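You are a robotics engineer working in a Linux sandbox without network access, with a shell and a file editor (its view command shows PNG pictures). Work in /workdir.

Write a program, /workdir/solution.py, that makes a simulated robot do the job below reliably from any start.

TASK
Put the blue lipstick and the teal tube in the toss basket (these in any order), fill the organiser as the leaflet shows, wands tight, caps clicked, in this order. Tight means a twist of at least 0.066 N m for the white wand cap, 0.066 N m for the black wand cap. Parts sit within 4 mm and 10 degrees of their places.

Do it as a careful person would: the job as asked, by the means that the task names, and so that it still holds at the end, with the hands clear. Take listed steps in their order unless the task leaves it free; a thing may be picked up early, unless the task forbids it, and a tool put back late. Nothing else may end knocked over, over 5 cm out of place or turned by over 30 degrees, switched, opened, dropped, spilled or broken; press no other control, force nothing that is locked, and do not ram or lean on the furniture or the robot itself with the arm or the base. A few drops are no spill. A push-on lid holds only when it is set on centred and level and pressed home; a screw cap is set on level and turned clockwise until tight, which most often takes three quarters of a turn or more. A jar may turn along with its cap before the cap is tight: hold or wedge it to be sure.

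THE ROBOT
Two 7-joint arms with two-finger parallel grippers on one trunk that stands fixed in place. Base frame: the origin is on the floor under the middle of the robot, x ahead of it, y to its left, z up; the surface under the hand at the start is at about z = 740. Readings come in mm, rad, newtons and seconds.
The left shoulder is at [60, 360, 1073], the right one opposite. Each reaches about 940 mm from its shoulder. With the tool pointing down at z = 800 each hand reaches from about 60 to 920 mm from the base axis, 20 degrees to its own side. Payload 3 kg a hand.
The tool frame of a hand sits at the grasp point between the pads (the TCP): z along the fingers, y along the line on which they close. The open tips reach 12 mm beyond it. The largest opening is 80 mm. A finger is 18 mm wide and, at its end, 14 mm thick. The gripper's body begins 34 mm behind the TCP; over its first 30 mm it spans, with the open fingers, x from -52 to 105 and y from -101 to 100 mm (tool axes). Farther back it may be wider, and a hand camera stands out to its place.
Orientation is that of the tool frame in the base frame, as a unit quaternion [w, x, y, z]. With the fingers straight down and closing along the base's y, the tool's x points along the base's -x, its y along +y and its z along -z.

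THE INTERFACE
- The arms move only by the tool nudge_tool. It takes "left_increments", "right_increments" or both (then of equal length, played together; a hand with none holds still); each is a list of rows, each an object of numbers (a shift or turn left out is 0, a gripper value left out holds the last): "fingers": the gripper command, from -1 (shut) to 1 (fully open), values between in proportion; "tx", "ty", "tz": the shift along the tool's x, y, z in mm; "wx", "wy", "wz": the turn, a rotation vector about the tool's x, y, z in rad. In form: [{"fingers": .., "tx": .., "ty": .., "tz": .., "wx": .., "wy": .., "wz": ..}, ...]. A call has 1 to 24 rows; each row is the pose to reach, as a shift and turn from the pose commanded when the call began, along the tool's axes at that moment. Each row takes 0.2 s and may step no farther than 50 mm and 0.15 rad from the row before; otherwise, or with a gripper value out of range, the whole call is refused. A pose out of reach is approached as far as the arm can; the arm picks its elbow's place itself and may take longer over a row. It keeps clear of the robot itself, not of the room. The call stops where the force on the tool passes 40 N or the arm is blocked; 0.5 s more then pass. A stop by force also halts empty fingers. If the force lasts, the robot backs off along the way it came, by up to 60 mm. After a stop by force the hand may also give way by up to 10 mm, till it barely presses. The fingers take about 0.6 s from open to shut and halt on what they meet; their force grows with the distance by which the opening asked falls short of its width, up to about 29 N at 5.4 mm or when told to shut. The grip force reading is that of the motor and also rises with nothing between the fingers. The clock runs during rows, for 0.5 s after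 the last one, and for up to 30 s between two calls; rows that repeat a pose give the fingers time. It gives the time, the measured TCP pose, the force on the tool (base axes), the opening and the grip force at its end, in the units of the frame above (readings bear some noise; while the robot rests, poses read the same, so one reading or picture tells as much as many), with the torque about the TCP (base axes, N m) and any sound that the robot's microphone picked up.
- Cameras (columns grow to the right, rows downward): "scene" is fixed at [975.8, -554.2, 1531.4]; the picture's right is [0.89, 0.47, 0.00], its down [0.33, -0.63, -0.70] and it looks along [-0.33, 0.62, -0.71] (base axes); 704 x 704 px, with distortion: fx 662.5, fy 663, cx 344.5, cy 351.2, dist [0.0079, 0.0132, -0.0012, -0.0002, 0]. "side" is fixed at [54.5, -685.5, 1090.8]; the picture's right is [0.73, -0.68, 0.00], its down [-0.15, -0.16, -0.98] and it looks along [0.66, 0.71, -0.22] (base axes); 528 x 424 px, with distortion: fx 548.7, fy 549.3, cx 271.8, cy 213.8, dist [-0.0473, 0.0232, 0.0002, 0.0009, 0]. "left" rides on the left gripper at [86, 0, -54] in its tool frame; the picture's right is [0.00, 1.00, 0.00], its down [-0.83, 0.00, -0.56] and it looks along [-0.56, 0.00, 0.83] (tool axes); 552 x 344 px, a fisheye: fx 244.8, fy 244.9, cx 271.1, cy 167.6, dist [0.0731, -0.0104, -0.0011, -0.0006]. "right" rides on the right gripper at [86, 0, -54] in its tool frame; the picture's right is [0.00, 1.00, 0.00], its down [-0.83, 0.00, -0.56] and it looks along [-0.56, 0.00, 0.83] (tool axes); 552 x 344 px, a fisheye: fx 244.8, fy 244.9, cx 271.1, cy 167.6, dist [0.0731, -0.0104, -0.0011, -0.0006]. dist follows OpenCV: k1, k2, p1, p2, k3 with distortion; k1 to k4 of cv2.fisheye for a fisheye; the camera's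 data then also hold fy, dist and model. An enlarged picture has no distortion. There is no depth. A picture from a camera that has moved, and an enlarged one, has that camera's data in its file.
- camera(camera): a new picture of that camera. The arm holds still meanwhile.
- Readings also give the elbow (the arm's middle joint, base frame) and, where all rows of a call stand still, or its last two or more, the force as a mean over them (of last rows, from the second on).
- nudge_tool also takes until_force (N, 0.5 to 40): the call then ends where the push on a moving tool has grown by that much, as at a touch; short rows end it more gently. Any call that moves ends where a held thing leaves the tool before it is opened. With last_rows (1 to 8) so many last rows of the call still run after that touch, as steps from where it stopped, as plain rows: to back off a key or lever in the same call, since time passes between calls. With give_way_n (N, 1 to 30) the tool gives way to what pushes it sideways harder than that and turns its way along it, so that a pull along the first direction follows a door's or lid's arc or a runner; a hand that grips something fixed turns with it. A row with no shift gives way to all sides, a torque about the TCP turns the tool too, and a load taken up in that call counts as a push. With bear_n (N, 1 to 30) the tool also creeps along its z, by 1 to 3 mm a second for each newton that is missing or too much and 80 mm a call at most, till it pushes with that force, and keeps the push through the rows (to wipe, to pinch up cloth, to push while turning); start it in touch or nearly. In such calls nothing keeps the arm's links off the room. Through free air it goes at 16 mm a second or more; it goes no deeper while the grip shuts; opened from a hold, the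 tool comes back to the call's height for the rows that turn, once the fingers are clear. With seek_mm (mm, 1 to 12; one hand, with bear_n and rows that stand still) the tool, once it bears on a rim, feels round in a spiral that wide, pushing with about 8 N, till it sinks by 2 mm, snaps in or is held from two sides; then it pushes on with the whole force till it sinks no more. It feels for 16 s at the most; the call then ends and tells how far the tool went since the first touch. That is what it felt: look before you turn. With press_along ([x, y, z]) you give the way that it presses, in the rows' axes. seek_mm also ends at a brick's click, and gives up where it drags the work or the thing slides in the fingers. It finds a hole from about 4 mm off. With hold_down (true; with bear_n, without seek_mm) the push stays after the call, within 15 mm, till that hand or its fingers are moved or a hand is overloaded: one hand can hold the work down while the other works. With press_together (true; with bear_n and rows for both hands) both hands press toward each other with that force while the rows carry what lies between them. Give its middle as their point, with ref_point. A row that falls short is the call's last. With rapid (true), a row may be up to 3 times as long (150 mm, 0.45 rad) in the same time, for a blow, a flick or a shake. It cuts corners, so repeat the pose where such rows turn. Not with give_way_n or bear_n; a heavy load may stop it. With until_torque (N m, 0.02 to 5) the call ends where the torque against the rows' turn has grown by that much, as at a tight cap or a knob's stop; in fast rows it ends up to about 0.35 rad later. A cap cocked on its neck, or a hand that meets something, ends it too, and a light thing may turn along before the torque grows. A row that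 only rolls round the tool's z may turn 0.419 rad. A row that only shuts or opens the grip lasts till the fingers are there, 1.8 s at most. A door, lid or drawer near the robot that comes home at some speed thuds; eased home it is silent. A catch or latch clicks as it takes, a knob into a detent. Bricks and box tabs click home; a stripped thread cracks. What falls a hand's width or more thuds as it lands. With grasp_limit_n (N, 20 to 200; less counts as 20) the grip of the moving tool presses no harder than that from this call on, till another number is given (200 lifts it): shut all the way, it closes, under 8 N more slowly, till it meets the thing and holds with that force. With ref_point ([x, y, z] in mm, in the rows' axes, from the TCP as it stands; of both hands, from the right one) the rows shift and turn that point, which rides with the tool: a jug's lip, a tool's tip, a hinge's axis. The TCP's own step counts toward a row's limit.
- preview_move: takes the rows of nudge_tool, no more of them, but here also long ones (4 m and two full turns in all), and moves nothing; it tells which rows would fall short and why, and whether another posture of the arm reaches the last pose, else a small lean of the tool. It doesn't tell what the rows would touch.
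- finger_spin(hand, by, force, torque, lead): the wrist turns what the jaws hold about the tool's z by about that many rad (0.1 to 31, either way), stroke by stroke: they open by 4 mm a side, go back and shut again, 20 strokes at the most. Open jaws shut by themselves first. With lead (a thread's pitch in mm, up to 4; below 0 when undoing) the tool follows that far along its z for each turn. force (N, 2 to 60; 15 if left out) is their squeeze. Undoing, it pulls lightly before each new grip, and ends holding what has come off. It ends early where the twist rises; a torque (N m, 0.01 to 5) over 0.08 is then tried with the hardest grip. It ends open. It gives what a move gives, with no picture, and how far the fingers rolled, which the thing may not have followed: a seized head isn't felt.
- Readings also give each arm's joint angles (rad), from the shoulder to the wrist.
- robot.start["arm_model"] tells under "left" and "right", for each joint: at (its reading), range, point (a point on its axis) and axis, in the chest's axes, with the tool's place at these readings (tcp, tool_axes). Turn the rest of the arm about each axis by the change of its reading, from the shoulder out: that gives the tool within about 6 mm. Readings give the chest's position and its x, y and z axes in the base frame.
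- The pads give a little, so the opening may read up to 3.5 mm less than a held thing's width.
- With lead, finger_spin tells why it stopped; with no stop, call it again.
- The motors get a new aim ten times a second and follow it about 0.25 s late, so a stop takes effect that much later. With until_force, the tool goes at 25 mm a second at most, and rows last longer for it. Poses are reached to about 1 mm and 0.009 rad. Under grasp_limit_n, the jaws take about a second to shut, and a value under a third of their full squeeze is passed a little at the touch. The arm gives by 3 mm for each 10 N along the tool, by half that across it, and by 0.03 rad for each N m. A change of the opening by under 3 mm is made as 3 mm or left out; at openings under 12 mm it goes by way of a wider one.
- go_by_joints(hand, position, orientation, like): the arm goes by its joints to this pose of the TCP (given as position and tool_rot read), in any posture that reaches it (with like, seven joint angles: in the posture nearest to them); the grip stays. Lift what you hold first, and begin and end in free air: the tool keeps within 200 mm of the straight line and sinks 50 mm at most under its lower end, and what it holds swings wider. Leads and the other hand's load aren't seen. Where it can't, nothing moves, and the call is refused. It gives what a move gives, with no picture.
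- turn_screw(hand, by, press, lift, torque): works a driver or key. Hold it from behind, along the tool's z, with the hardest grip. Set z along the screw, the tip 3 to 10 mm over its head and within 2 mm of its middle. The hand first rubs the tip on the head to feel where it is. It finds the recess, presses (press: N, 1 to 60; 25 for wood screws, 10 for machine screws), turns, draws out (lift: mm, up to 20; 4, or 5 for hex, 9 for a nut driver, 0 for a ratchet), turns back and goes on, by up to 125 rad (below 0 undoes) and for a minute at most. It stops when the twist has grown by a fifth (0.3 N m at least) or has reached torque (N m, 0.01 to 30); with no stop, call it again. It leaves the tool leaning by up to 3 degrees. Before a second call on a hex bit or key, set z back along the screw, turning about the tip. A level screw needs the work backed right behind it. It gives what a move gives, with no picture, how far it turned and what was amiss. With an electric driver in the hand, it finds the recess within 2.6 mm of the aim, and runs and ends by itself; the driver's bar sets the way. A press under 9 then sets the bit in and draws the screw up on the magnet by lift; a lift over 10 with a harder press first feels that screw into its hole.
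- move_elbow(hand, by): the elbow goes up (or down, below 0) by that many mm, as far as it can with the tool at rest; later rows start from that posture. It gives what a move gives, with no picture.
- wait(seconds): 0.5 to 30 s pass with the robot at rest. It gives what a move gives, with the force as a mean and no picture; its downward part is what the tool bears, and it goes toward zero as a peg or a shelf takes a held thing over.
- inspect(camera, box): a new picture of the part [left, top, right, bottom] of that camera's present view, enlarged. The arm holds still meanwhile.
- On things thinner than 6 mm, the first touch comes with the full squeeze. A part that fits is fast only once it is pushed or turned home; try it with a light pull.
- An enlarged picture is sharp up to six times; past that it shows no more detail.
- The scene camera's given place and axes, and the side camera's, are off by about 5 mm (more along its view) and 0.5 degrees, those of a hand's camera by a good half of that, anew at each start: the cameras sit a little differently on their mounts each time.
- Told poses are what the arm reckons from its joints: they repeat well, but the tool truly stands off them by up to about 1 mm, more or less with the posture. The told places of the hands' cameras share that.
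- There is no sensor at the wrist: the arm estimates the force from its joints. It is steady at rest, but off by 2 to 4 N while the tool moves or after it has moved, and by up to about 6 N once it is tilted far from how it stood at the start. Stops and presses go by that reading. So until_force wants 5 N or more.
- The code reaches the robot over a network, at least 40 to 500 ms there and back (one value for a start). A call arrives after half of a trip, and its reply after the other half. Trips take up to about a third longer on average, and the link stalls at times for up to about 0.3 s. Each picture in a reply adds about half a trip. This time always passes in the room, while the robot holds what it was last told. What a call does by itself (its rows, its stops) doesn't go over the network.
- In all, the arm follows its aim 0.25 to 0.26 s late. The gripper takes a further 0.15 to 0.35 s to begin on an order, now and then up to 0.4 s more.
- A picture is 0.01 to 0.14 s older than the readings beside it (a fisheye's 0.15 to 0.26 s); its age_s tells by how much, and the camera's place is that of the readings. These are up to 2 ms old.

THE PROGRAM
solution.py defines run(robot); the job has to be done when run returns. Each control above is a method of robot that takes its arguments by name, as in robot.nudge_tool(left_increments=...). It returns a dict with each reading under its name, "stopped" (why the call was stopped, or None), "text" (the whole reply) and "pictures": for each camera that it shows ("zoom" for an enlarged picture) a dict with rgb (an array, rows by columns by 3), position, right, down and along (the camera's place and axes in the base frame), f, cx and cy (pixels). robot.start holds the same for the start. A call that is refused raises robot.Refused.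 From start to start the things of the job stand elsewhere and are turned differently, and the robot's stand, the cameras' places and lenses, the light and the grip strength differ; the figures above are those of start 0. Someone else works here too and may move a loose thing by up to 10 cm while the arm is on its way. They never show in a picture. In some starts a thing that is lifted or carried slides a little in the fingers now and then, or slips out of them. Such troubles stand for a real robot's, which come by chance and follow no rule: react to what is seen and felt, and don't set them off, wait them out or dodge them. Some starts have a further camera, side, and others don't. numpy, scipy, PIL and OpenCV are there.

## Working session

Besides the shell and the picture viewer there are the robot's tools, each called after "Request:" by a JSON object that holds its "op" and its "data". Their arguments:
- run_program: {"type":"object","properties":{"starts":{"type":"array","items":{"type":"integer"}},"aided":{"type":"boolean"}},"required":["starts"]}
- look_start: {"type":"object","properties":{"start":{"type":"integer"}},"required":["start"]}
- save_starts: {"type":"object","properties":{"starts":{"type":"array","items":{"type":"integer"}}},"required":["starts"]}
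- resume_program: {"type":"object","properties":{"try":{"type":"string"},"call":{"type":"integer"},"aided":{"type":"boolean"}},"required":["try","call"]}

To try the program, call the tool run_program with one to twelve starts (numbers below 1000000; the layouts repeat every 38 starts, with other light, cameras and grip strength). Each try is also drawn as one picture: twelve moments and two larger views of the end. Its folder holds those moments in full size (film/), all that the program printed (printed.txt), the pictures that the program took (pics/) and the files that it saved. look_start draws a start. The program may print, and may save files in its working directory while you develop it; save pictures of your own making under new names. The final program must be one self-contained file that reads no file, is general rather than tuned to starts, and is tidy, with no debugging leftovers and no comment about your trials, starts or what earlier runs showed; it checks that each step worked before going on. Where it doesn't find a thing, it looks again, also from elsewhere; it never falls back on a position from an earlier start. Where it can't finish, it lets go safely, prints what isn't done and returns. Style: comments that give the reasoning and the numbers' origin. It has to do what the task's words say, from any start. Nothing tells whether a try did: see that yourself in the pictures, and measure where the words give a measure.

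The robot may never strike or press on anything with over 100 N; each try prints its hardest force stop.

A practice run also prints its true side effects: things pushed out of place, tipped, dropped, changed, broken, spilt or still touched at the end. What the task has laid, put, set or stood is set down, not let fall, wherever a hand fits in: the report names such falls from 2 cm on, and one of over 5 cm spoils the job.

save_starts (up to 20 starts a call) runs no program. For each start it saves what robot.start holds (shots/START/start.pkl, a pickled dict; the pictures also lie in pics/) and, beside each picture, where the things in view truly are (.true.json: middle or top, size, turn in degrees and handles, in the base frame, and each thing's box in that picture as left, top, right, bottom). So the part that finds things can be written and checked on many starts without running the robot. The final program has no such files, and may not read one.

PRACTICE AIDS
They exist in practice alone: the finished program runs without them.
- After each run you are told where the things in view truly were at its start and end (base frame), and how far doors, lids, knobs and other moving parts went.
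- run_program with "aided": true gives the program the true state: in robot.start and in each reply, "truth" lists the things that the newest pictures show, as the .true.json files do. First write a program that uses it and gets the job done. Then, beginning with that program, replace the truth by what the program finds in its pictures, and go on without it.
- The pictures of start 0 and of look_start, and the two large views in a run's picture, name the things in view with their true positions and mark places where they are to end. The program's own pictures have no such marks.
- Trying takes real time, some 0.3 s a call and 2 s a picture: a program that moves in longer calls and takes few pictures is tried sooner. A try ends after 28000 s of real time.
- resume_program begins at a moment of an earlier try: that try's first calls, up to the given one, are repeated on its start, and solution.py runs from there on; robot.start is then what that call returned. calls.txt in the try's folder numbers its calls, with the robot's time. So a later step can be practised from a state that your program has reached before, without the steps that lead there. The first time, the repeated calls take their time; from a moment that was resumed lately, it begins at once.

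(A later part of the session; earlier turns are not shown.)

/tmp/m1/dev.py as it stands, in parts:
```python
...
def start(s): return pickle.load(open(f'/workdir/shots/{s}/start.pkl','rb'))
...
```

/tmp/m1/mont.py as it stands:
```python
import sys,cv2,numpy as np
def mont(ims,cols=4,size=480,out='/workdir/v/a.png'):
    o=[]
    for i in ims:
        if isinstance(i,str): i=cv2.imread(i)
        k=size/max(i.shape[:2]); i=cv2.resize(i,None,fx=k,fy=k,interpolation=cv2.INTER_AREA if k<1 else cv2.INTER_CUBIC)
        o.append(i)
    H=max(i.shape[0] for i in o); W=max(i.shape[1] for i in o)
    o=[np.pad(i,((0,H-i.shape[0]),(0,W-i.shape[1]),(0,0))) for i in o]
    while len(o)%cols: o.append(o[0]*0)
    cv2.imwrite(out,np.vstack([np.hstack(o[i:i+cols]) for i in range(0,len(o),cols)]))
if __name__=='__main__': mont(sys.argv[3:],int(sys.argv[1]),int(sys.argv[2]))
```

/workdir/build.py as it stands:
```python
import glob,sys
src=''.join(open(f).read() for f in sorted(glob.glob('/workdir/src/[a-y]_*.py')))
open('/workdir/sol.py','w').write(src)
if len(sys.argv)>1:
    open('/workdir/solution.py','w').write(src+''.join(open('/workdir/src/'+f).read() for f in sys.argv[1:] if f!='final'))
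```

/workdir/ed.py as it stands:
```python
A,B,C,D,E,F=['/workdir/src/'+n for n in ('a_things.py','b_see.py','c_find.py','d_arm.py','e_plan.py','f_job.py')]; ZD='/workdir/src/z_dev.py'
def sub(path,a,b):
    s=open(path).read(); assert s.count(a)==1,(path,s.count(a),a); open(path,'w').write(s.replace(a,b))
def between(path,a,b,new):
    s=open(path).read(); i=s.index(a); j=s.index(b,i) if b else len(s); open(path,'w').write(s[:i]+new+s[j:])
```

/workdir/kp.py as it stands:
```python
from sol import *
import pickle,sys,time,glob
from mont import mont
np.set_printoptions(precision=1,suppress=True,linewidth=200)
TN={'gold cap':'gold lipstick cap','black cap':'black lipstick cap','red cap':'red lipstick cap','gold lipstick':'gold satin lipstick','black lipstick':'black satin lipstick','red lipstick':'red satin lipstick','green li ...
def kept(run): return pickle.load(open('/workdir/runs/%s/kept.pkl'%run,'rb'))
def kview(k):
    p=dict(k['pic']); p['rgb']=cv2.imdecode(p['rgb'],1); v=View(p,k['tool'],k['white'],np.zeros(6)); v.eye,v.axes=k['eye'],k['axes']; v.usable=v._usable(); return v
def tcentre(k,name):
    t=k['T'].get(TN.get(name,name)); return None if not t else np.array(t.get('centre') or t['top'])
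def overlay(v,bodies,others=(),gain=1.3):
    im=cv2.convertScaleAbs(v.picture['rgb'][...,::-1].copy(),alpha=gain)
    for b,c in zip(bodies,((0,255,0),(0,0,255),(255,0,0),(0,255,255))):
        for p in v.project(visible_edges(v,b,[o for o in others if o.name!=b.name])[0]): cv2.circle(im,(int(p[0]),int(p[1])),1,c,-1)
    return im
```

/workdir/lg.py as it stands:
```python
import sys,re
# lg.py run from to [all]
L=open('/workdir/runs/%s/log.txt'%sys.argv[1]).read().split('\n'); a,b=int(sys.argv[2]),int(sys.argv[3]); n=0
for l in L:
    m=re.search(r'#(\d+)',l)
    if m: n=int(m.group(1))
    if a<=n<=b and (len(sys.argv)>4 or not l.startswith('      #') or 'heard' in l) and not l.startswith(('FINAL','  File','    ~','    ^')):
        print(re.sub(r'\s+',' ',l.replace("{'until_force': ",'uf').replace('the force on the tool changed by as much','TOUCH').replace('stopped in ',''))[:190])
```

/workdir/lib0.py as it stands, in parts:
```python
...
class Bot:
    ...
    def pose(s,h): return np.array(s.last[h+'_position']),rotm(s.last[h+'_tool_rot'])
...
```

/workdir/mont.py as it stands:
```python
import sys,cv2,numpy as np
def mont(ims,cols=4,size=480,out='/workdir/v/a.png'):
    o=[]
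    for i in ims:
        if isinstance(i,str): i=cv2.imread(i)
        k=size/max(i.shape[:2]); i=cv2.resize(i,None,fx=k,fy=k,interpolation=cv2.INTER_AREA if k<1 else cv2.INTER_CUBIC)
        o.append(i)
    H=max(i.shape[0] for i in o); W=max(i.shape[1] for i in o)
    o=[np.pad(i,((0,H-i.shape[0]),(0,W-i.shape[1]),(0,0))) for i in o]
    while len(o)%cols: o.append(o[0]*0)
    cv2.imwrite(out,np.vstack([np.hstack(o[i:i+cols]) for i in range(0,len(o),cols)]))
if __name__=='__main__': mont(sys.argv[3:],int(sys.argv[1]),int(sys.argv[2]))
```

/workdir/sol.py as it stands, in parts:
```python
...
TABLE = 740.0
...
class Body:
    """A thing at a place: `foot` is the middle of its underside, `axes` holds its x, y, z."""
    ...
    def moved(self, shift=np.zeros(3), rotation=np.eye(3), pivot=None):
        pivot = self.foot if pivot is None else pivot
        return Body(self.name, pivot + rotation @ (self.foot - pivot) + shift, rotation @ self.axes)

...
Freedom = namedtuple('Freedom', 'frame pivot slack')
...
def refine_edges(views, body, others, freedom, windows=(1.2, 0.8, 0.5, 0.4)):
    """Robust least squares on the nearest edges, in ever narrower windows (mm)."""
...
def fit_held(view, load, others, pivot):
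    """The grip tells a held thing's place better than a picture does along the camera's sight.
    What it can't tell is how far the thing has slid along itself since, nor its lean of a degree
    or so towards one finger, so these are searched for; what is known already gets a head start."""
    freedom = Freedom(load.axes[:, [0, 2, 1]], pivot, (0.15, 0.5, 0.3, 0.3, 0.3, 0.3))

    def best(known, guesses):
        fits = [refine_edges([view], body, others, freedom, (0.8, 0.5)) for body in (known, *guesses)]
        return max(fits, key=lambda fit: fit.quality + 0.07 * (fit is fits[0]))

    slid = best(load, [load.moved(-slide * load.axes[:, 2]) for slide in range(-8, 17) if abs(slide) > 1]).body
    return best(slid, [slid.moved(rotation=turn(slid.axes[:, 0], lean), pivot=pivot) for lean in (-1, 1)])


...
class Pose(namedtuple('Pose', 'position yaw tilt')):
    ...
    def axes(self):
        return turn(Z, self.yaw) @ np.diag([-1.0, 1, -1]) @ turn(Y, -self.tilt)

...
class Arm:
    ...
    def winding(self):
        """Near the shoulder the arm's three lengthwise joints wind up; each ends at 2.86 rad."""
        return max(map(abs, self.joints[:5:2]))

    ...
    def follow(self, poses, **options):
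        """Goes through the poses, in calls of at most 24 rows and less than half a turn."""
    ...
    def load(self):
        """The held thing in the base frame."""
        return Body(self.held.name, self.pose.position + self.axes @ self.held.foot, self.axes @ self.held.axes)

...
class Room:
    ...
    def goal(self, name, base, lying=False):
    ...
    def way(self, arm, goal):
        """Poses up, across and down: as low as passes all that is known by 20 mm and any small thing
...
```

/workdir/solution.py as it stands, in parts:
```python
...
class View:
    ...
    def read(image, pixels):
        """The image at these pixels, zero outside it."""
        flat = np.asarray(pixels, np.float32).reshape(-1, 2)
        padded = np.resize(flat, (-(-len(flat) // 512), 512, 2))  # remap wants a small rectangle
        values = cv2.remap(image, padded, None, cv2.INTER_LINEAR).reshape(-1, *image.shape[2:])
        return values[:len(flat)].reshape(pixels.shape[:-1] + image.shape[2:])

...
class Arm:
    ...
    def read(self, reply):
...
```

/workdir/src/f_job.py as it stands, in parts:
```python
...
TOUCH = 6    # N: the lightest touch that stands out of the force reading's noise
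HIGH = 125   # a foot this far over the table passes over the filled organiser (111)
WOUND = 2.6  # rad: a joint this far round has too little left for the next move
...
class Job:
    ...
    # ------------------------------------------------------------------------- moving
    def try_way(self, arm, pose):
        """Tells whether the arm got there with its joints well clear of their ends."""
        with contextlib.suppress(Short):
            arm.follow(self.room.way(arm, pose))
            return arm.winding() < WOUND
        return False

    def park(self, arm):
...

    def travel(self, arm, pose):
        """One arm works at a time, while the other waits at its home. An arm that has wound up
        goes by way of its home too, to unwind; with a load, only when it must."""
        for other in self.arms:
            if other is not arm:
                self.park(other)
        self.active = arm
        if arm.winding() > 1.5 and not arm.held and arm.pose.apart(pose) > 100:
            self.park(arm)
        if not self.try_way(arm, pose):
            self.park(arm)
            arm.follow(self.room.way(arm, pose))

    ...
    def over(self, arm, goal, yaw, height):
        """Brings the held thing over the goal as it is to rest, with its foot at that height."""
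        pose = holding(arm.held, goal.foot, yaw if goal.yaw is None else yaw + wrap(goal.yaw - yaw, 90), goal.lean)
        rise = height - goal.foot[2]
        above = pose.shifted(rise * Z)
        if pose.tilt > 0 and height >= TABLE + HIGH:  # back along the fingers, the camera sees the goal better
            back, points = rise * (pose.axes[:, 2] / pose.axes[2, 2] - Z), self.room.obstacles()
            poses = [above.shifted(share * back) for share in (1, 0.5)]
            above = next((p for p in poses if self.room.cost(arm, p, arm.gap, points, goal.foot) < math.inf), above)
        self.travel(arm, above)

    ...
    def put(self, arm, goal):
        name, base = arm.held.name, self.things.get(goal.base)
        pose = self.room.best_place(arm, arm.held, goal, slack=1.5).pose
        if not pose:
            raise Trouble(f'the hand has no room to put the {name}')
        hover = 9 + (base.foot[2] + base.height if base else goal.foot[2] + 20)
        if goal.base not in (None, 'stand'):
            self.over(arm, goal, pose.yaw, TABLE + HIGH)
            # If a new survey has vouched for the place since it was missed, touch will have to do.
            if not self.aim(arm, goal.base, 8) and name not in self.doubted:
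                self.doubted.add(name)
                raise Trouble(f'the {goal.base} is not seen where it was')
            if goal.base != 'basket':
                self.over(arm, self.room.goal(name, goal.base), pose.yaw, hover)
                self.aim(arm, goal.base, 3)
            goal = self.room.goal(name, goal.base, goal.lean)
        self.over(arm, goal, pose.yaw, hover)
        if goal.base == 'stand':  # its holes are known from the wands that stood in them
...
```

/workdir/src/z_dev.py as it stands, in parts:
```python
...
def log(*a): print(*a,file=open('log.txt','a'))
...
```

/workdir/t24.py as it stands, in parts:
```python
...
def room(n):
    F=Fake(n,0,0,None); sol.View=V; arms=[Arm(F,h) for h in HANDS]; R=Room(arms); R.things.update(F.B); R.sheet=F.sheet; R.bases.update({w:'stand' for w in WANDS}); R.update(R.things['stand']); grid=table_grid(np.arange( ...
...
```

Request:
{"op": "run_program", "data": {"starts": [115,116,119,122,128,130,132,140], "aided": true}}

```text
start 115: the program ran to its end; ended at 1789 s after 1004 calls; force stops 0; side effects: none; picture: runs/032_start115/film.png
truly, at the start (base frame, mm): blue lipstick middle [516.0, 348.0, 770.0], turned -84.0 degrees; toss basket top [658.0, -265.0, 742.0], turned -90.0 degrees; teal tube middle [809.0, 383.0, 781.0], turned -62.0 degrees; marble organiser middle [736.0, 65.0, 755.0], turned -25.0 degrees; gold satin lipstick middle [639.0, 251.0, 774.0], turned 10.0 degrees; black satin lipstick middle [531.0, 183.0, 774.0], turned 88.0 degrees; red satin lipstick middle [881.0, 373.0, 774.0], turned 165.0 degrees; green satin lipstick middle [659.0, 211.0, 778.0], turned -165.0 degrees; pink lip cream middle [556.0, 17.0, 773.0], turned 126.0 degrees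; orange lip cream middle [571.0, -83.0, 789.0], turned -117.0 degrees; purple lip cream middle [580.0, -195.0, 773.0], turned 110.0 degrees; brown lip cream middle [713.0, -132.0, 789.0], turned -85.0 degrees; gold lipstick cap middle [601.0, 104.0, 762.0], turned 141.0 degrees; black lipstick cap middle [487.0, 37.0, 762.0], turned -121.0 degrees; red lipstick cap middle [744.0, 256.0, 762.0], turned -87.0 degrees; white wand cap middle [779.0, -93.0, 795.0], turned -91.0 degrees
truly, at the end (base frame, mm): blue lipstick middle [658.0, -242.0, 772.0], turned -60.0 degrees; toss basket top [658.0, -265.0, 742.0], turned -90.0 degrees; teal tube middle [659.0, -290.0, 783.0], turned -135.0 degrees; marble organiser middle [736.0, 65.0, 755.0], turned -25.0 degrees; gold satin lipstick middle [672.0, 72.0, 784.0], turned -168.0 degrees; black satin lipstick middle [710.0, 56.0, 784.0], turned 12.0 degrees; red satin lipstick middle [746.0, 38.0, 784.0], turned -114.0 degrees; green satin lipstick middle [781.0, 20.0, 788.0], turned -172.0 degrees; pink lip cream middle [693.0, 114.0, 783.0], turned 154.0 degrees; orange lip cream middle [729.0, 97.0, 799.0], turned -31.0 degrees; purple lip cream middle [765.0, 80.0, 783.0], turned 153.0 degrees; brown lip cream middle [801.0, 62.0, 799.0], turned -116.0 degrees; gold lipstick cap middle [672.0, 72.0, 804.0], turned 149.0 degrees; black lipstick cap middle [710.0, 56.0, 804.0], turned -111.0 degrees; red lipstick cap middle [746.0, 38.0, 804.0], turned -149.0 degrees; white wand cap middle [693.0, 114.0, 805.0], turned -116.0 degrees
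Looking again: the white wand cap slipped out of the fingers.
Looking again: the gold cap slipped out of the fingers.
All is in its place.
done 15/15 calls 1002 real 1550 cpu 179

start 116: the program ran to its end; ended at 2992 s after 1348 calls; force stops 1, the hardest at 40 N; side effects: none; picture: runs/032_start116/film.png
truly, at the start (base frame, mm): blue lipstick middle [800.0, 269.0, 770.0], turned -20.0 degrees; toss basket top [708.0, -265.0, 742.0], turned -90.0 degrees; teal tube middle [680.0, 390.0, 781.0], turned -63.0 degrees; marble organiser middle [571.0, 50.0, 755.0], turned 146.0 degrees; gold satin lipstick middle [603.0, 271.0, 774.0], turned -137.0 degrees; black satin lipstick middle [739.0, 245.0, 774.0], turned 166.0 degrees; red satin lipstick middle [629.0, 363.0, 774.0], turned 152.0 degrees; green satin lipstick middle [949.0, 309.0, 778.0], turned -176.0 degrees; pink lip cream middle [766.0, 193.0, 773.0], turned -151.0 degrees; orange lip cream middle [822.0, -84.0, 789.0], turned -64.0 degrees; purple lip cream middle [728.0, 295.0, 773.0], turned 144.0 degrees; brown lip cream middle [816.0, -148.0, 789.0], turned -49.0 degrees; gold lipstick cap middle [858.0, 212.0, 762.0], turned -53.0 degrees; black lipstick cap middle [708.0, -76.0, 762.0], turned 54.0 degrees; red lipstick cap middle [816.0, 341.0, 762.0], turned -33.0 degrees; white wand cap middle [766.0, 16.0, 795.0], turned -82.0 degrees
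truly, at the end (base frame, mm): blue lipstick middle [692.0, -226.0, 771.0], turned 0.0 degrees; toss basket top [709.0, -265.0, 742.0], turned -89.0 degrees; teal tube middle [714.0, -277.0, 749.0], turned 177.0 degrees; marble organiser middle [571.0, 50.0, 755.0], turned 146.0 degrees; gold satin lipstick middle [631.0, 32.0, 784.0], turned -55.0 degrees; black satin lipstick middle [600.0, 55.0, 784.0], turned 142.0 degrees; red satin lipstick middle [565.0, 77.0, 784.0], turned 138.0 degrees; green satin lipstick middle [532.0, 101.0, 788.0], turned 70.0 degrees; pink lip cream middle [606.0, -5.0, 783.0], turned 144.0 degrees; orange lip cream middle [572.0, 17.0, 799.0], turned 56.0 degrees; purple lip cream middle [540.0, 40.0, 783.0], turned -125.0 degrees; brown lip cream middle [506.0, 61.0, 799.0], turned 146.0 degrees; gold lipstick cap middle [631.0, 32.0, 804.0], turned -168.0 degrees; black lipstick cap middle [600.0, 55.0, 804.0], turned -111.0 degrees; red lipstick cap middle [565.0, 77.0, 804.0], turned -148.0 degrees; white wand cap middle [606.0, -5.0, 805.0], turned -37.0 degrees
Looking again: the teal tube slipped out of the fingers.
Looking again: the teal tube slipped out of the fingers.
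Looking again: a move was stopped: stopped in row 4 (left hand): the force on the tool passed its limit at 40 N (the readings are from after the stop); the commanded pose is now the measured one.
Looking again: the brown lip cream slipped out of the fingers.
Looking again: the brown lip cream slipped out of the fingers.
Looking again: the black wand cap slipped out of the fingers.
All is in its place.
done 15/15 calls 1345 real 2212 cpu 386

start 119: the program ran to its end; ended at 2592 s after 1365 calls; force stops 0; side effects: none; picture: runs/032_start119/film.png
truly, at the start (base frame, mm): blue lipstick middle [558.0, -87.0, 770.0], turned 155.0 degrees; toss basket top [658.0, -365.0, 742.0], turned -90.0 degrees; teal tube middle [799.0, 251.0, 781.0], turned -59.0 degrees; marble organiser middle [763.0, 53.0, 755.0], turned -176.0 degrees; gold satin lipstick middle [600.0, 63.0, 774.0], turned -150.0 degrees; black satin lipstick middle [705.0, 171.0, 774.0], turned 167.0 degrees; red satin lipstick middle [624.0, -58.0, 774.0], turned -137.0 degrees; green satin lipstick middle [800.0, 169.0, 778.0], turned -118.0 degrees; pink lip cream middle [791.0, -252.0, 773.0], turned -119.0 degrees; orange lip cream middle [731.0, -110.0, 789.0], turned -113.0 degrees; purple lip cream middle [822.0, -73.0, 773.0], turned -3.0 degrees; brown lip cream middle [666.0, -205.0, 789.0], turned -58.0 degrees; gold lipstick cap middle [780.0, -108.0, 762.0], turned 85.0 degrees; black lipstick cap middle [647.0, 217.0, 762.0], turned 41.0 degrees; red lipstick cap middle [664.0, 305.0, 762.0], turned 177.0 degrees; white wand cap middle [755.0, -160.0, 795.0], turned -100.0 degrees
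truly, at the end (base frame, mm): blue lipstick middle [658.0, -340.0, 772.0], turned -174.0 degrees; toss basket top [658.0, -365.0, 742.0], turned -90.0 degrees; teal tube middle [656.0, -389.0, 783.0], turned -136.0 degrees; marble organiser middle [721.0, 52.0, 755.0], turned -176.0 degrees; gold satin lipstick middle [780.0, 76.0, 784.0], turned -74.0 degrees; black satin lipstick middle [739.0, 74.0, 784.0], turned -24.0 degrees; red satin lipstick middle [699.0, 70.0, 784.0], turned 139.0 degrees; green satin lipstick middle [659.0, 68.0, 788.0], turned -150.0 degrees; pink lip cream middle [782.0, 29.0, 783.0], turned -177.0 degrees; orange lip cream middle [743.0, 27.0, 799.0], turned -176.0 degrees; purple lip cream middle [703.0, 25.0, 783.0], turned 2.0 degrees; brown lip cream middle [663.0, 22.0, 799.0], turned 4.0 degrees; gold lipstick cap middle [780.0, 76.0, 804.0], turned -168.0 degrees; black lipstick cap middle [739.0, 74.0, 804.0], turned 18.0 degrees; red lipstick cap middle [699.0, 70.0, 804.0], turned 105.0 degrees; white wand cap middle [782.0, 29.0, 805.0], turned -177.0 degrees
Looking again: the black wand cap slipped out of the fingers.
Looking again: the gold lipstick slipped out of the fingers.
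Looking again: the black lipstick slipped out of the fingers.
Looking again: the gold cap stays 23 mm above its place.
All is in its place.
done 15/15 calls 1362 real 1969 cpu 269

start 122: the program ran to its end; ended at 1968 s after 828 calls; force stops 0; side effects: none; picture: runs/032_start122/film.png
truly, at the start (base frame, mm): blue lipstick middle [861.0, 425.0, 770.0], turned 113.0 degrees; toss basket top [760.0, -189.0, 742.0], turned 23.0 degrees; teal tube middle [686.0, 422.0, 781.0], turned -80.0 degrees; marble organiser middle [702.0, 231.0, 755.0], turned -145.0 degrees; gold satin lipstick middle [515.0, 338.0, 774.0], turned -107.0 degrees; black satin lipstick middle [567.0, 91.0, 774.0], turned 157.0 degrees; red satin lipstick middle [779.0, 101.0, 774.0], turned 58.0 degrees; green satin lipstick middle [755.0, 399.0, 778.0], turned -157.0 degrees; pink lip cream middle [568.0, 177.0, 773.0], turned -110.0 degrees; orange lip cream middle [752.0, -8.0, 789.0], turned -97.0 degrees; purple lip cream middle [838.0, 218.0, 773.0], turned 45.0 degrees; brown lip cream middle [735.0, 28.0, 789.0], turned -88.0 degrees; gold lipstick cap middle [859.0, 355.0, 762.0], turned -19.0 degrees; black lipstick cap middle [879.0, -42.0, 762.0], turned -73.0 degrees; red lipstick cap middle [664.0, 353.0, 762.0], turned 76.0 degrees; white wand cap middle [818.0, -43.0, 795.0], turned -90.0 degrees
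truly, at the end (base frame, mm): blue lipstick middle [783.0, -180.0, 772.0], turned -42.0 degrees; toss basket top [760.0, -189.0, 742.0], turned 23.0 degrees; teal tube middle [738.0, -199.0, 783.0], turned -35.0 degrees; marble organiser middle [702.0, 231.0, 755.0], turned -145.0 degrees; gold satin lipstick middle [515.0, 338.0, 774.0], turned -107.0 degrees; black satin lipstick middle [567.0, 91.0, 774.0], turned 157.0 degrees; red satin lipstick middle [779.0, 101.0, 774.0], turned 58.0 degrees; green satin lipstick middle [755.0, 399.0, 778.0], turned -157.0 degrees; pink lip cream middle [767.0, 244.0, 783.0], turned -55.0 degrees; orange lip cream middle [733.0, 220.0, 799.0], turned -55.0 degrees; purple lip cream middle [701.0, 198.0, 783.0], turned 125.0 degrees; brown lip cream middle [667.0, 176.0, 799.0], turned -54.0 degrees; gold lipstick cap middle [859.0, 355.0, 762.0], turned -19.0 degrees; black lipstick cap middle [879.0, -42.0, 762.0], turned -73.0 degrees; red lipstick cap middle [664.0, 353.0, 762.0], turned 76.0 degrees; white wand cap middle [899.0, 220.0, 749.0], turned 82.0 degrees
Looking again: the brown lip cream slipped out of the fingers.
Looking again: the white wand cap slipped out of the fingers.
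Looking again: the white wand cap is not found.
Looking again: the white wand cap is not found.
Looking again: the white wand cap is not found.
Looking again: the white wand cap is not found.
Not done: white wand cap, black wand cap, gold lipstick, black lipstick, red lipstick, green lipstick, gold cap, black cap, red cap.
done 6/15 calls 827 real 1546 cpu 302

start 128: the program ran to its end; ended at 2027 s after 1090 calls; force stops 0; side effects: none; picture: runs/032_start128/film.png
truly, at the start (base frame, mm): blue lipstick middle [523.0, 188.0, 770.0], turned -61.0 degrees; toss basket top [568.0, -236.0, 742.0], turned -15.0 degrees; teal tube middle [689.0, 369.0, 781.0], turned -36.0 degrees; marble organiser middle [633.0, 55.0, 755.0], turned -89.0 degrees; gold satin lipstick middle [810.0, 418.0, 774.0], turned -136.0 degrees; black satin lipstick middle [696.0, 259.0, 774.0], turned -174.0 degrees; red satin lipstick middle [426.0, 81.0, 774.0], turned -152.0 degrees; green satin lipstick middle [632.0, 244.0, 778.0], turned -24.0 degrees; pink lip cream middle [548.0, 39.0, 773.0], turned 98.0 degrees; orange lip cream middle [750.0, -62.0, 789.0], turned -102.0 degrees; purple lip cream middle [788.0, 69.0, 773.0], turned 114.0 degrees; brown lip cream middle [587.0, -66.0, 789.0], turned -83.0 degrees; gold lipstick cap middle [736.0, 72.0, 762.0], turned -50.0 degrees; black lipstick cap middle [527.0, -60.0, 762.0], turned -126.0 degrees; red lipstick cap middle [461.0, 191.0, 762.0], turned -119.0 degrees; white wand cap middle [700.0, -94.0, 795.0], turned -101.0 degrees
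truly, at the end (base frame, mm): blue lipstick middle [545.0, -229.0, 772.0], turned 18.0 degrees; toss basket top [568.0, -236.0, 742.0], turned -15.0 degrees; teal tube middle [591.0, -240.0, 783.0], turned -59.0 degrees; marble organiser middle [633.0, 55.0, 755.0], turned -89.0 degrees; gold satin lipstick middle [611.0, 114.0, 784.0], turned 162.0 degrees; black satin lipstick middle [612.0, 74.0, 784.0], turned -90.0 degrees; red satin lipstick middle [613.0, 35.0, 784.0], turned 125.0 degrees; green satin lipstick middle [613.0, -5.0, 788.0], turned 59.0 degrees; pink lip cream middle [659.0, 115.0, 783.0], turned 87.0 degrees; orange lip cream middle [659.0, 75.0, 799.0], turned -89.0 degrees; purple lip cream middle [659.0, 35.0, 783.0], turned 179.0 degrees; brown lip cream middle [659.0, -5.0, 799.0], turned -90.0 degrees; gold lipstick cap middle [611.0, 114.0, 804.0], turned 112.0 degrees; black lipstick cap middle [612.0, 74.0, 804.0], turned -30.0 degrees; red lipstick cap middle [613.0, 35.0, 804.0], turned -155.0 degrees; white wand cap middle [659.0, 115.0, 805.0], turned 87.0 degrees
Looking again: the black lipstick slipped out of the fingers.
Looking again: the red lipstick slipped out of the fingers.
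All is in its place.
done 15/15 calls 1088 real 1676 cpu 261

start 130: the program ran to its end; ended at 2130 s after 1122 calls; force stops 0; side effects: none; picture: runs/032_start130/film.png
truly, at the start (base frame, mm): blue lipstick middle [627.0, 224.0, 770.0], turned 137.0 degrees; toss basket top [688.0, -185.0, 742.0], turned 176.0 degrees; teal tube middle [731.0, 429.0, 781.0], turned -42.0 degrees; marble organiser middle [806.0, 154.0, 755.0], turned 180.0 degrees; gold satin lipstick middle [653.0, 297.0, 774.0], turned 80.0 degrees; black satin lipstick middle [780.0, 244.0, 774.0], turned 94.0 degrees; red satin lipstick middle [647.0, 125.0, 774.0], turned -29.0 degrees; green satin lipstick middle [836.0, 310.0, 778.0], turned 0.0 degrees; pink lip cream middle [892.0, 67.0, 773.0], turned 169.0 degrees; orange lip cream middle [619.0, -22.0, 789.0], turned -87.0 degrees; purple lip cream middle [591.0, 105.0, 773.0], turned -40.0 degrees; brown lip cream middle [792.0, 33.0, 789.0], turned -94.0 degrees; gold lipstick cap middle [839.0, 357.0, 762.0], turned 33.0 degrees; black lipstick cap middle [681.0, 225.0, 762.0], turned 81.0 degrees; red lipstick cap middle [821.0, 438.0, 762.0], turned -100.0 degrees; white wand cap middle [850.0, -52.0, 795.0], turned -85.0 degrees
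truly, at the end (base frame, mm): blue lipstick middle [714.0, -187.0, 772.0], turned -135.0 degrees; toss basket top [688.0, -185.0, 742.0], turned 176.0 degrees; teal tube middle [665.0, -182.0, 783.0], turned -47.0 degrees; marble organiser middle [766.0, 156.0, 755.0], turned -177.0 degrees; gold satin lipstick middle [826.0, 178.0, 784.0], turned 103.0 degrees; black satin lipstick middle [785.0, 177.0, 784.0], turned 107.0 degrees; red satin lipstick middle [744.0, 174.0, 784.0], turned -132.0 degrees; green satin lipstick middle [706.0, 174.0, 788.0], turned -88.0 degrees; pink lip cream middle [828.0, 133.0, 783.0], turned 92.0 degrees; orange lip cream middle [788.0, 131.0, 799.0], turned 3.0 degrees; purple lip cream middle [747.0, 130.0, 783.0], turned 92.0 degrees; brown lip cream middle [707.0, 126.0, 799.0], turned -177.0 degrees; gold lipstick cap middle [826.0, 178.0, 804.0], turned -57.0 degrees; black lipstick cap middle [785.0, 177.0, 804.0], turned 75.0 degrees; red lipstick cap middle [744.0, 174.0, 804.0], turned -179.0 degrees; white wand cap middle [828.0, 133.0, 805.0], turned 94.0 degrees
Looking again: the white wand cap slipped out of the fingers.
Looking again: the gold cap slipped out of the fingers.
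Looking again: the red cap slipped out of the fingers.
All is in its place.
done 15/15 calls 1119 real 1691 cpu 213

start 132: the program ran to its end; ended at 1551 s after 916 calls; force stops 0; side effects: none; picture: runs/032_start132/film.png
truly, at the start (base frame, mm): blue lipstick middle [565.0, 460.0, 770.0], turned 37.0 degrees; toss basket top [673.0, -174.0, 742.0], turned -172.0 degrees; teal tube middle [680.0, 262.0, 781.0], turned -79.0 degrees; marble organiser middle [687.0, 88.0, 755.0], turned -147.0 degrees; gold satin lipstick middle [506.0, 331.0, 774.0], turned -155.0 degrees; black satin lipstick middle [748.0, 467.0, 774.0], turned 101.0 degrees; red satin lipstick middle [512.0, 219.0, 774.0], turned -118.0 degrees; green satin lipstick middle [753.0, 300.0, 778.0], turned 103.0 degrees; pink lip cream middle [552.0, 114.0, 773.0], turned -21.0 degrees; orange lip cream middle [598.0, -40.0, 789.0], turned -117.0 degrees; purple lip cream middle [533.0, -151.0, 773.0], turned 162.0 degrees; brown lip cream middle [656.0, -54.0, 789.0], turned -93.0 degrees; gold lipstick cap middle [585.0, 276.0, 762.0], turned 163.0 degrees; black lipstick cap middle [553.0, 6.0, 762.0], turned 167.0 degrees; red lipstick cap middle [589.0, 353.0, 762.0], turned -79.0 degrees; white wand cap middle [730.0, -40.0, 795.0], turned -86.0 degrees
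truly, at the end (base frame, mm): blue lipstick middle [717.0, -169.0, 774.0], turned -92.0 degrees; toss basket top [674.0, -174.0, 742.0], turned -172.0 degrees; teal tube middle [671.0, -175.0, 749.0], turned -83.0 degrees; marble organiser middle [687.0, 88.0, 755.0], turned -147.0 degrees; gold satin lipstick middle [727.0, 136.0, 784.0], turned -106.0 degrees; black satin lipstick middle [695.0, 115.0, 784.0], turned -2.0 degrees; red satin lipstick middle [660.0, 94.0, 784.0], turned 79.0 degrees; green satin lipstick middle [626.0, 72.0, 788.0], turned 99.0 degrees; pink lip cream middle [752.0, 97.0, 783.0], turned 32.0 degrees; orange lip cream middle [719.0, 76.0, 799.0], turned -148.0 degrees; purple lip cream middle [685.0, 55.0, 783.0], turned 122.0 degrees; brown lip cream middle [651.0, 34.0, 799.0], turned -148.0 degrees; gold lipstick cap middle [727.0, 136.0, 804.0], turned -146.0 degrees; black lipstick cap middle [695.0, 115.0, 804.0], turned 81.0 degrees; red lipstick cap middle [660.0, 94.0, 804.0], turned -92.0 degrees; white wand cap middle [752.0, 97.0, 805.0], turned -148.0 degrees
Looking again: the teal tube slipped out of the fingers.
Looking again: the blue lipstick slipped out of the fingers.
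All is in its place.
done 15/15 calls 914 real 1369 cpu 177

start 140: the program ran to its end; ended at 1503 s after 840 calls; force stops 0; side effects: none; picture: runs/032_start140/film.png
truly, at the start (base frame, mm): blue lipstick middle [725.0, 216.0, 770.0], turned 120.0 degrees; toss basket top [525.0, -229.0, 742.0], turned -170.0 degrees; teal tube middle [760.0, 283.0, 781.0], turned -67.0 degrees; marble organiser middle [506.0, 2.0, 755.0], turned -127.0 degrees; gold satin lipstick middle [426.0, 371.0, 774.0], turned 110.0 degrees; black satin lipstick middle [538.0, 364.0, 774.0], turned -180.0 degrees; red satin lipstick middle [574.0, 236.0, 774.0], turned -122.0 degrees; green satin lipstick middle [617.0, 135.0, 778.0], turned -59.0 degrees; pink lip cream middle [660.0, 143.0, 773.0], turned 179.0 degrees; orange lip cream middle [633.0, 0.0, 789.0], turned -74.0 degrees; purple lip cream middle [765.0, 69.0, 773.0], turned 0.0 degrees; brown lip cream middle [632.0, -143.0, 789.0], turned -74.0 degrees; gold lipstick cap middle [667.0, 50.0, 762.0], turned -158.0 degrees; black lipstick cap middle [675.0, -19.0, 762.0], turned -4.0 degrees; red lipstick cap middle [527.0, 211.0, 762.0], turned 154.0 degrees; white wand cap middle [700.0, -96.0, 795.0], turned -96.0 degrees
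truly, at the end (base frame, mm): blue lipstick middle [549.0, -224.0, 772.0], turned -177.0 degrees; toss basket top [525.0, -229.0, 742.0], turned -170.0 degrees; teal tube middle [503.0, -233.0, 783.0], turned -129.0 degrees; marble organiser middle [506.0, 2.0, 755.0], turned -127.0 degrees; gold satin lipstick middle [526.0, 62.0, 784.0], turned 103.0 degrees; black satin lipstick middle [503.0, 30.0, 784.0], turned -120.0 degrees; red satin lipstick middle [478.0, 0.0, 784.0], turned -148.0 degrees; green satin lipstick middle [454.0, -32.0, 788.0], turned 12.0 degrees; pink lip cream middle [563.0, 34.0, 783.0], turned -39.0 degrees; orange lip cream middle [540.0, 3.0, 799.0], turned -127.0 degrees; purple lip cream middle [515.0, -30.0, 783.0], turned 52.0 degrees; brown lip cream middle [490.0, -60.0, 799.0], turned -37.0 degrees; gold lipstick cap middle [526.0, 62.0, 804.0], turned -159.0 degrees; black lipstick cap middle [503.0, 30.0, 804.0], turned -19.0 degrees; red lipstick cap middle [478.0, 0.0, 804.0], turned 129.0 degrees; white wand cap middle [563.0, 34.0, 805.0], turned 52.0 degrees
Looking again: the teal tube slipped out of the fingers.
All is in its place.
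done 15/15 calls 839 real 1338 cpu 141
```

```bash
cd /workdir; grep -E "DROP|anyhow white|found" runs/032_start122/log.txt | cut -c1-150 | head -16; echo; n=$(grep -m1 "passed its limit" runs/032_start116/log.txt | grep -oP '#\K\d+' | head -1); python lg.py 032_start116 $((n-22)) $((n+4)) a | cut -c1-160; echo; n=$(grep -m1 "stays 23" runs/032_start119/log.txt | grep -oP '#\K\d+' | head -1); python lg.py 032_start119 $((n-75)) $((n+2)) | cut -c1-140 | head -24; ls runs/032_start122/film | tail -3
```

```text
  found [919.8 160.  740. ] missing [] []
  found [919.8 160.  740. ] missing [] []
  DROP #354 white wand cap row 12 of 24 from foot [817.3 -42.  806.3] to hand [782.7, 158.5, 940.8]
    #412 anyhow white wand cap [767.1 244.7 771.7] 1 q 0.32 lean 84 [732.1 245.7 772.5] err [-166.9   25.7   23.5] dyaw 32 ttilt 90
    #425 anyhow white wand cap [722. 600. 800.] 0 q 0.26 lean 59 [701.1 621.8 821.4] err [-197.9  401.8   72.4] dyaw 29 ttilt 90
    #441 anyhow white wand cap [ 598. -500.  810.] 0 q 0.22 lean 144 [ 595.4 -483.   770.7] err [-303.6 -703.    21.7] dyaw 0 ttilt 90
    #454 anyhow white wand cap [816.8 -42.  758. ] 1 q 0.16 lean 0 [818.8 -38.9 795. ] err [ -80.2 -258.9   46. ] dyaw -35 ttilt 90
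    #471 anyhow white wand cap [816.8 -42.  758. ] 1 q 0.17 lean 0 [820.1 -38.8 795. ] err [ -78.9 -258.8   46. ] dyaw 2 ttilt 90
  found [919.8 160.  740. ] missing ['white wand cap'] []
  TROUBLE #471 the white wand cap is not found
    #528 anyhow white wand cap [816.8 -42.  758. ] 1 q 0.22 lean 0 [820.4 -38.4 795. ] err [ -78.6 -258.4   46. ] dyaw 12 ttilt 90
    #546 anyhow white wand cap [816.8 -42.  758. ] 1 q 0.19 lean 0 [820.5 -38.4 795. ] err [ -78.5 -258.4   46. ] dyaw -7 ttilt 90
    #558 anyhow white wand cap [767.1 244.7 771.7] 1 q 0.24 lean 90 [731.6 245.9 779.7] err [-167.4   25.9   30.7] dyaw 34 ttilt 90
  found [919.8 160.  740. ] missing ['white wand cap'] []
  TROUBLE #558 the white wand cap is not found
    #618 anyhow white wand cap [767.1 244.7 771.7] 1 q 0.26 lean 90 [727.9 246.2 779.7] err [-171.1   26.2   30.7] dyaw 21 ttilt 90

 #268 l 3 rows [708.2, -241.8, 829.3] y-44 F [-0.9, -1.2, -0.4] M 0.03 gap 19.8 J 0.8 -0.0 0.0 -0.0 e1087 
 #269 l 24 rows [332.3, 500.5, 1031.2] y-0 F [0.4, 0.0, -0.3] M 0.19 gap 19.8 J 0.1 -0.6 -0.5 -0.1 e1331 
 #270 r 16 rows [709.4, -267.3, 889.6] y60 F [1.0, -0.7, 1.0] M -0.09 gap 80.0 J 0.4 -0.3 0.2 -1.0 e1297 
 basket area blue lipstick 232
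== #272 t=659 pink lip cream
 #273 r 16 rows [329.6, -500.8, 1029.0] y0 F [1.4, 0.1, 0.7] M -0.2 gap 80.0 J -0.0 -0.5 -0.4 -0.2 e1339 
 #274 l 18 rows [766.7, 192.2, 890.5] y-60 F [0.9, 0.2, -0.6] M 0.09 gap 19.8 J 0.5 -0.4 0.3 -1.0 e1241 
 #277 examine pink lip cream q 0.74 shift [ 0.1 -0.4 0. ] err [ 0.6 -1.4 -0. ] dyaw -1 ttilt 0
 grip pink lip cream left [766.6 191.6 793. ] yaw -62 tilt -0 cost 0.3
 #278 l 3 rows f=-0.27 [766.7, 192.4, 890.7] y-60 F [0.9, 0.2, -0.6] M 0.08 gap 29.9 J 0.5 -0.4 0.3 -1.0 e1241 
 #279 l 3 rows [766.7, 191.4, 831.2] y-61 F [-0.7, 1.4, -0.8] M 0.12 gap 29.9 J 0.5 -0.3 0.3 -1.0 e1215 
 #281 examine pink lip cream q 0.75 shift [0.2 0.2 0. ] err [ 0.7 -1.2 -0. ] dyaw -0 ttilt 0
 #282 l 1 rows [766.4, 192.3, 828.7] y-61 F [0.2, 0.5, -0.1] M 0.23 gap 29.9 J 0.5 -0.3 0.3 -1.0 e1214 
 #283 l 8 rows uf8} [767.0, 191.9, 793.6] y-61 F [-0.7, 0.7, -1.1] M 0.13 gap 29.9 J 0.5 -0.3 0.3 -1.0 e1194 
 #284 l 3 rows {'grasp_limit_n': 200} f=-1.00 [766.9, 191.7, 793.7] y-61 F [-1.0, 0.2, 0.2] M 0.11 gap 18.4 J 0.5 -0.3 0.3 -1.0 e1194 
 gripped True 18.4
 #286 l 3 rows [767.3, 191.9, 813.5] y-61 F [-0.4, 0.2, -0.8] M 0.13 gap 18.6 J 0.5 -0.3 0.3 -1.0 e1205 
 put to organiser [606.5 -5.9 750. ] lean 0
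 #287 l 12 rows [606.0, -5.9, 918.1] y-34 F [-1.5, 0.8, -0.9] M 0.15 gap 6.4 J 1.0 -0.4 0.3 -0.2 e1304 
 ~~ #287 slid pink lip cream [ 0.7 -4.9 0.4] tilt 3 expected 0 foot z 864 held 3s
 #289 examine_load pink lip cream q 0.49 shift [0.3 0.5 6.7] err [-0.8 -1.4 26.1] dyaw -15 ttilt 3
 #289 examine organiser q 0.95 shift [-0.1 0. -0. ] err [ 0.4 -0.7 -0. ] dyaw -0 ttilt 0
 #290 l 4 rows [605.7, -8.0, 841.5] y-34 F [-0.3, 0.7, 0.6] M 0.12 gap 6.4 J 0.9 -0.4 0.3 -0.2 e1271 ['row 4 (left hand): the force on the tool passed its limit
 TROUBLE #290 a move was stopped: row 4 (left hand): the force on the tool passed its limit at 40 N (the readings are from after the stop); the commanded pose i
 #292 l 10 rows [605.9, -7.2, 940.1] y-34 F [0.4, -1.0, -1.5] M 0.16 gap 6.4 J 1.0 -0.4 0.2 -0.2 e1312 
 put to None [460. -80. 740.] lean 0
 #293 l 16 rows [459.2, -80.5, 816.4] y-104 F [0.5, -0.7, -0.3] M 0.17 gap 6.4 J 1.0 -0.2 0.2 -1.1 e1302 
 #294 l 13 rows uf6} [459.8, -80.6, 812.9] y-104 F [-0.1, -0.8, -0.7] M 0.22 gap 6.4 J 1.0 -0.2 0.2 -1.1 e1299 ['row 4 (left hand): TOUCH']
 ~~ #294 slid pink lip cream [-0.5 -2. 0.2] tilt 2 expected 0 foot z 766 held 18s

 put to None [450. -10. 740.] lean 0
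 lower (0, 0) above -0.4 tip off [0.7 1. ] yaw 114 tilt 0 err [-0.2 0.1 -0.4] dyaw -0 ttilt 0
 #1121 examine gold cap q 0.88 shift [-0.4 0.1 0. ] err [-0.9 0.8 0. ] dyaw -0 ttilt 0
 #1124 examine gold cap q 0.86 shift [ 0.2 -0.1 0. ] err [-0.8 0.6 0. ] dyaw 0 ttilt 0
 grip gold cap left [450.2 -9.4 779. ] yaw -138 tilt 10 cost 1.1
 #1130 examine gold cap q 0.89 shift [ 1. -1.1 0. ] err [ 0.2 -0.4 0. ] dyaw -0 ttilt 0
 gripped True 19.3
 put to gold lipstick [780.2 75.1 782. ] lean 0
 #1138 examine_load gold cap q 0.85 shift [ 0.6 -0. -0.2] err [0.2 0.2 0.2] dyaw -0 ttilt 0
 #1138 examine gold lipstick q 0.72 shift [ 0.2 -0.4 0. ] err [ 0.4 -0.3 -0. ] dyaw -0 ttilt 0
 #1141 examine_load gold cap q 0.86 shift [ 0.2 -0.2 0.2] err [ 0.6 0.7 -0.3] dyaw -0 ttilt 0
 #1141 examine gold lipstick q 0.76 shift [ 0.2 -0.3 0. ] err [ 0.6 -0.6 -0. ] dyaw 0 ttilt 0
 lower (0, 0) above 22.9 tip off [0.5 0.1] yaw -86 tilt 9 err [ 0.1 0.4 -0.1] dyaw -0 ttilt 1
 lower (0.9, 0) above 22.8 tip off [ 0.9 -0.9] yaw -86 tilt 9 err [0.4 0.4 0.8] dyaw 0 ttilt 1
 lower (-0.9, 0) above 22.5 tip off [0.7 0.5] yaw -86 tilt 9 err [ 1.2 -0.2 0.5] dyaw -0 ttilt 1
 lower (0.45, 0.8) above 22.7 tip off [0.6 0.2] yaw -86 tilt 9 err [0.2 0.5 0.7] dyaw -0 ttilt 1
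 lower (-0.45, -0.8) above 22.8 tip off [-0.5 0. ] yaw -86 tilt 9 err [ 1. -0.6 -0.2] dyaw -0 ttilt 1
 lower (0.45, -0.8) above 22.6 tip off [ 0.1 -1. ] yaw -86 tilt 9 err [0.6 0.3 0.6] dyaw 0 ttilt 1
 lower (-0.45, 0.8) above 22.6 tip off [0.5 0.6] yaw -86 tilt 9 err [ 1.1 -0.1 0.6] dyaw 0 ttilt 1
 lower (1.8, 0) above 23.0 tip off [ 1.1 -1.5] yaw -86 tilt 9 err [ 0.7 -0.1 0. ] dyaw -0 ttilt 1
 lower (-1.8, 0) above 22.7 tip off [0.7 1.6] yaw -86 tilt 10 err [ 0.2 0.1 -0.3] dyaw 0 ttilt 1
 lower (0, 1.6) above 22.8 tip off [0.5 1.3] yaw -86 tilt 9 err [ 0.1 0.6 -0.2] dyaw 0 ttilt 1
 lower (0, -1.6) above 23.0 tip off [-0.8 -0.3] yaw -86 tilt 9 err [0.6 0. 0. ] dyaw -0 ttilt 1
 lower (2.7, 0) above 23.0 tip off [ 0.8 -2.5] yaw -86 tilt 9 err [ 0.4 -0.3 0. ] dyaw 0 ttilt 2
09_1411s.png
10_1651s.png
11_1968s.png
```

```bash
cd /workdir && export OMP_NUM_THREADS=1 && cat > t55.py <<'E'
import glob,re,collections,sys
S=collections.defaultdict(collections.Counter)
for f in sorted(glob.glob('runs/0*/log.txt')):
    if int(f[5:8])<int(sys.argv[1]): continue
    n=0;b=None
    for l in list(open(f))+['  put to x']:
        if l.startswith('  put to'):
            if b and n: S[b][n]+=1
            b=l.split()[2]; b='cream' if 'cream' in l else 'lipstick' if 'lipstick' in l else b; n=0
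        n+=l.startswith('  lower')
for b,c in S.items(): print(b,sorted(c.items()))
E
python t55.py 27; cat > t56.py <<'E'
from kp import *
import sol
K=[k for k in kept('032_start116') if k['tag']=='examine_load' and k['n']==289][0]
v=kview(K); load=Body(*K['bodies'][0]); O=[Body(*b) for b in K['others']]
fr=Freedom(load.axes[:, [0, 2, 1]], v.tool[0], (0.15, 0.5, 0.3, 0.3, 0.3, 0.3))
print([(s,round(refine_edges([v],load.moved(-s*load.axes[:,2]),O,fr,(0.8,0.5)).quality,2)) for s in range(-8,25)])
cv2.imwrite('v/a.png',cv2.resize(overlay(v,[load.moved(-19.5*load.axes[:,2])],O),(520,520)))
E
python t56.py; grep -hE "^      #.* gap (6|7)\.[0-9] " runs/0{27,28,30,31,32}*/log.txt | wc -l; grep -lE "^      #.* gap (6|7)\.[0-9] " runs/0{27,28,30,31,32}*/log.txt
```

```text
None [(1, 81)]
basket [(1, 72)]
organiser [(1, 280), (2, 1), (3, 3)]
cream [(1, 61), (2, 5), (3, 1)]
lipstick [(1, 68), (2, 18), (3, 5), (4, 7), (5, 1), (6, 2), (7, 1), (13, 1)]
stand [(1, 7), (13, 6)]
[(-8, np.float64(0.33)), (-7, np.float64(0.41)), (-6, np.float64(0.32)), (-5, np.float64(0.3)), (-4, np.float64(0.3)), (-3, np.float64(0.25)), (-2, np.float64(0.21)), (-1, np.float64(0.22)), (0, np.float64(0.25)), (1, np.float64(0.27)), (2, np.float64(0.28)), (3, np.float64(0.38)), (4, np.float64(0.3)), (5, np.float64(0.38)), (6, np.float64(0.44)), (7, np.float64(0.34)), (8, np.float64(0.33)), (9, np.float64(0.34)), (10, np.float64(0.32)), (11, np.float64(0.34)), (12, np.float64(0.29)), (13, np.float64(0.32)), (14, np.float64(0.37)), (15, np.float64(0.4)), (16, np.float64(0.39)), (17, np.float64(0.35)), (18, np.float64(0.51)), (19, np.float64(0.55)), (20, np.float64(0.42)), (21, np.float64(0.36)), (22, np.float64(0.43)), (23, np.float64(0.46)), (24, np.float64(0.42))]
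26
runs/027_start87/log.txt
runs/028_start101/log.txt
runs/030_start109/log.txt
runs/031_start121/log.txt
runs/032_start116/log.txt
```

View /workdir/v/a.png

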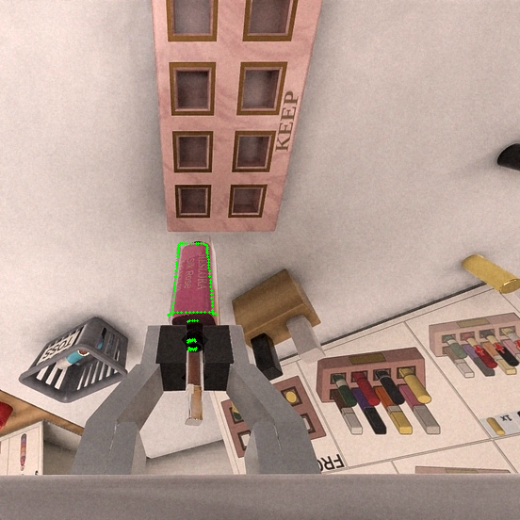

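```bash
cd /workdir && export OMP_NUM_THREADS=1 && cat > p14.py <<'E'
from ed import *
sub(B,"for slide in range(-8, 17) if","for slide in range(-8, 23) if")
sub(B,'''    or so towards one finger, so these are searched for; what is known already gets a head start."""''','''    or so towards one finger, so these are searched for; what is known already gets a head start.
    A bottle can slide 20 mm and still hang by its neck."""''')
sub(F,'''    def try_way(self, arm, pose):''','''    def try_way(self, arm, pose, **options):''')
sub(F,'''            arm.follow(self.room.way(arm, pose))
            return arm.winding() < WOUND''','''            arm.follow(self.room.way(arm, pose), **options)
            return arm.winding() < WOUND''')
sub(F,'''    def travel(self, arm, pose):''','''    def travel(self, arm, pose, **options):''')
sub(F,'''        if not self.try_way(arm, pose):
            self.park(arm)
            arm.follow(self.room.way(arm, pose))''','''        if not self.try_way(arm, pose, **options):
            self.park(arm)
            arm.follow(self.room.way(arm, pose))''')
sub(F,'''        """Brings the held thing over the goal as it is to rest, with its foot at that height."""''','''        """Brings the held thing over the goal as it is to rest, with its foot at that height. It may
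        slide in the fingers at any time, so the way down from high up ends at a touch."""''')
sub(F,'''        if pose.tilt > 0 and height >= TABLE + HIGH:  # back along the fingers, the camera sees the goal better
''','''        if height < TABLE + HIGH:
            return self.travel(arm, above, until_force=2 * TOUCH)
        if pose.tilt > 0:  # back along the fingers, the camera sees the goal better
''')
sub(F,'''        if goal.base not in (None, 'stand'):
            self.over(arm, goal, pose.yaw, TABLE + HIGH)
''','''        self.over(arm, goal, pose.yaw, TABLE + HIGH)
        if goal.base not in (None, 'stand'):
''')
E
python p14.py && python build.py && grep -n "def over" -A16 src/f_job.py && grep -n "def put" -A20 src/f_job.py
```

```text
291:    def over(self, arm, goal, yaw, height):
292-        """Brings the held thing over the goal as it is to rest, with its foot at that height. It may
293-        slide in the fingers at any time, so the way down from high up ends at a touch."""
294-        pose = holding(arm.held, goal.foot, yaw if goal.yaw is None else yaw + wrap(goal.yaw - yaw, 90), goal.lean)
295-        rise = height - goal.foot[2]
296-        above = pose.shifted(rise * Z)
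297-        if height < TABLE + HIGH:
298-            return self.travel(arm, above, until_force=2 * TOUCH)
299-        if pose.tilt > 0:  # back along the fingers, the camera sees the goal better
300-            back, points = rise * (pose.axes[:, 2] / pose.axes[2, 2] - Z), self.room.obstacles()
301-            poses = [above.shifted(share * back) for share in (1, 0.5)]
302-            above = next((p for p in poses if self.room.cost(arm, p, arm.gap, points, goal.foot) < math.inf), above)
303-        self.travel(arm, above)
304-
305-    def aim(self, arm, base, reach):
306-        """Looks at the held thing and at what takes it in one picture, and tells whether that was
307-        seen. A bottle or a lipstick that doesn't show is taken to be in the middle of its cell."""
343:    def put(self, arm, goal):
344-        name, base = arm.held.name, self.things.get(goal.base)
345-        pose = self.room.best_place(arm, arm.held, goal, slack=1.5).pose
346-        if not pose:
347-            raise Trouble(f'the hand has no room to put the {name}')
348-        hover = 9 + (base.foot[2] + base.height if base else goal.foot[2] + 20)
349-        self.over(arm, goal, pose.yaw, TABLE + HIGH)
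350-        if goal.base not in (None, 'stand'):
351-            # If a new survey has vouched for the place since it was missed, touch will have to do.
352-            if not self.aim(arm, goal.base, 8) and name not in self.doubted:
353-                self.doubted.add(name)
354-                raise Trouble(f'the {goal.base} is not seen where it was')
355-            if goal.base != 'basket':
356-                self.over(arm, self.room.goal(name, goal.base), pose.yaw, hover)
357-                self.aim(arm, goal.base, 3)
358-            goal = self.room.goal(name, goal.base, goal.lean)
359-        self.over(arm, goal, pose.yaw, hover)
360-        if goal.base == 'stand':  # its holes are known from the wands that stood in them
361-            self.examine_load(arm, arm.zoom(arm.load().skin))
362-        arm.clicked = False
363-        for offset in PROBES:
```

```bash
cd /workdir && export OMP_NUM_THREADS=1 && (timeout 300 python mock.py -s 0.2 12 > m1.txt 2>&1 & timeout 300 python mock.py -m 0.1 7 > m2.txt 2>&1; wait); cut -c1-500 m1.txt m2.txt; python build.py z_dev.py z_drop4.txt && python -c "import ast;ast.parse(open('solution.py').read())"
```

```text
12 15/15 807 calls 65s  ['slip orange lip cream'] extra ['orange lip cream'] ['orange lip cream>None r-39:5.0'] []
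7 15/15 869 calls 87s {'organiser': 45} ['moved orange lip cream', 'moved brown lip cream'] extra ['purple lip cream'] ['purple lip cream>None r28:10.7'] []
```

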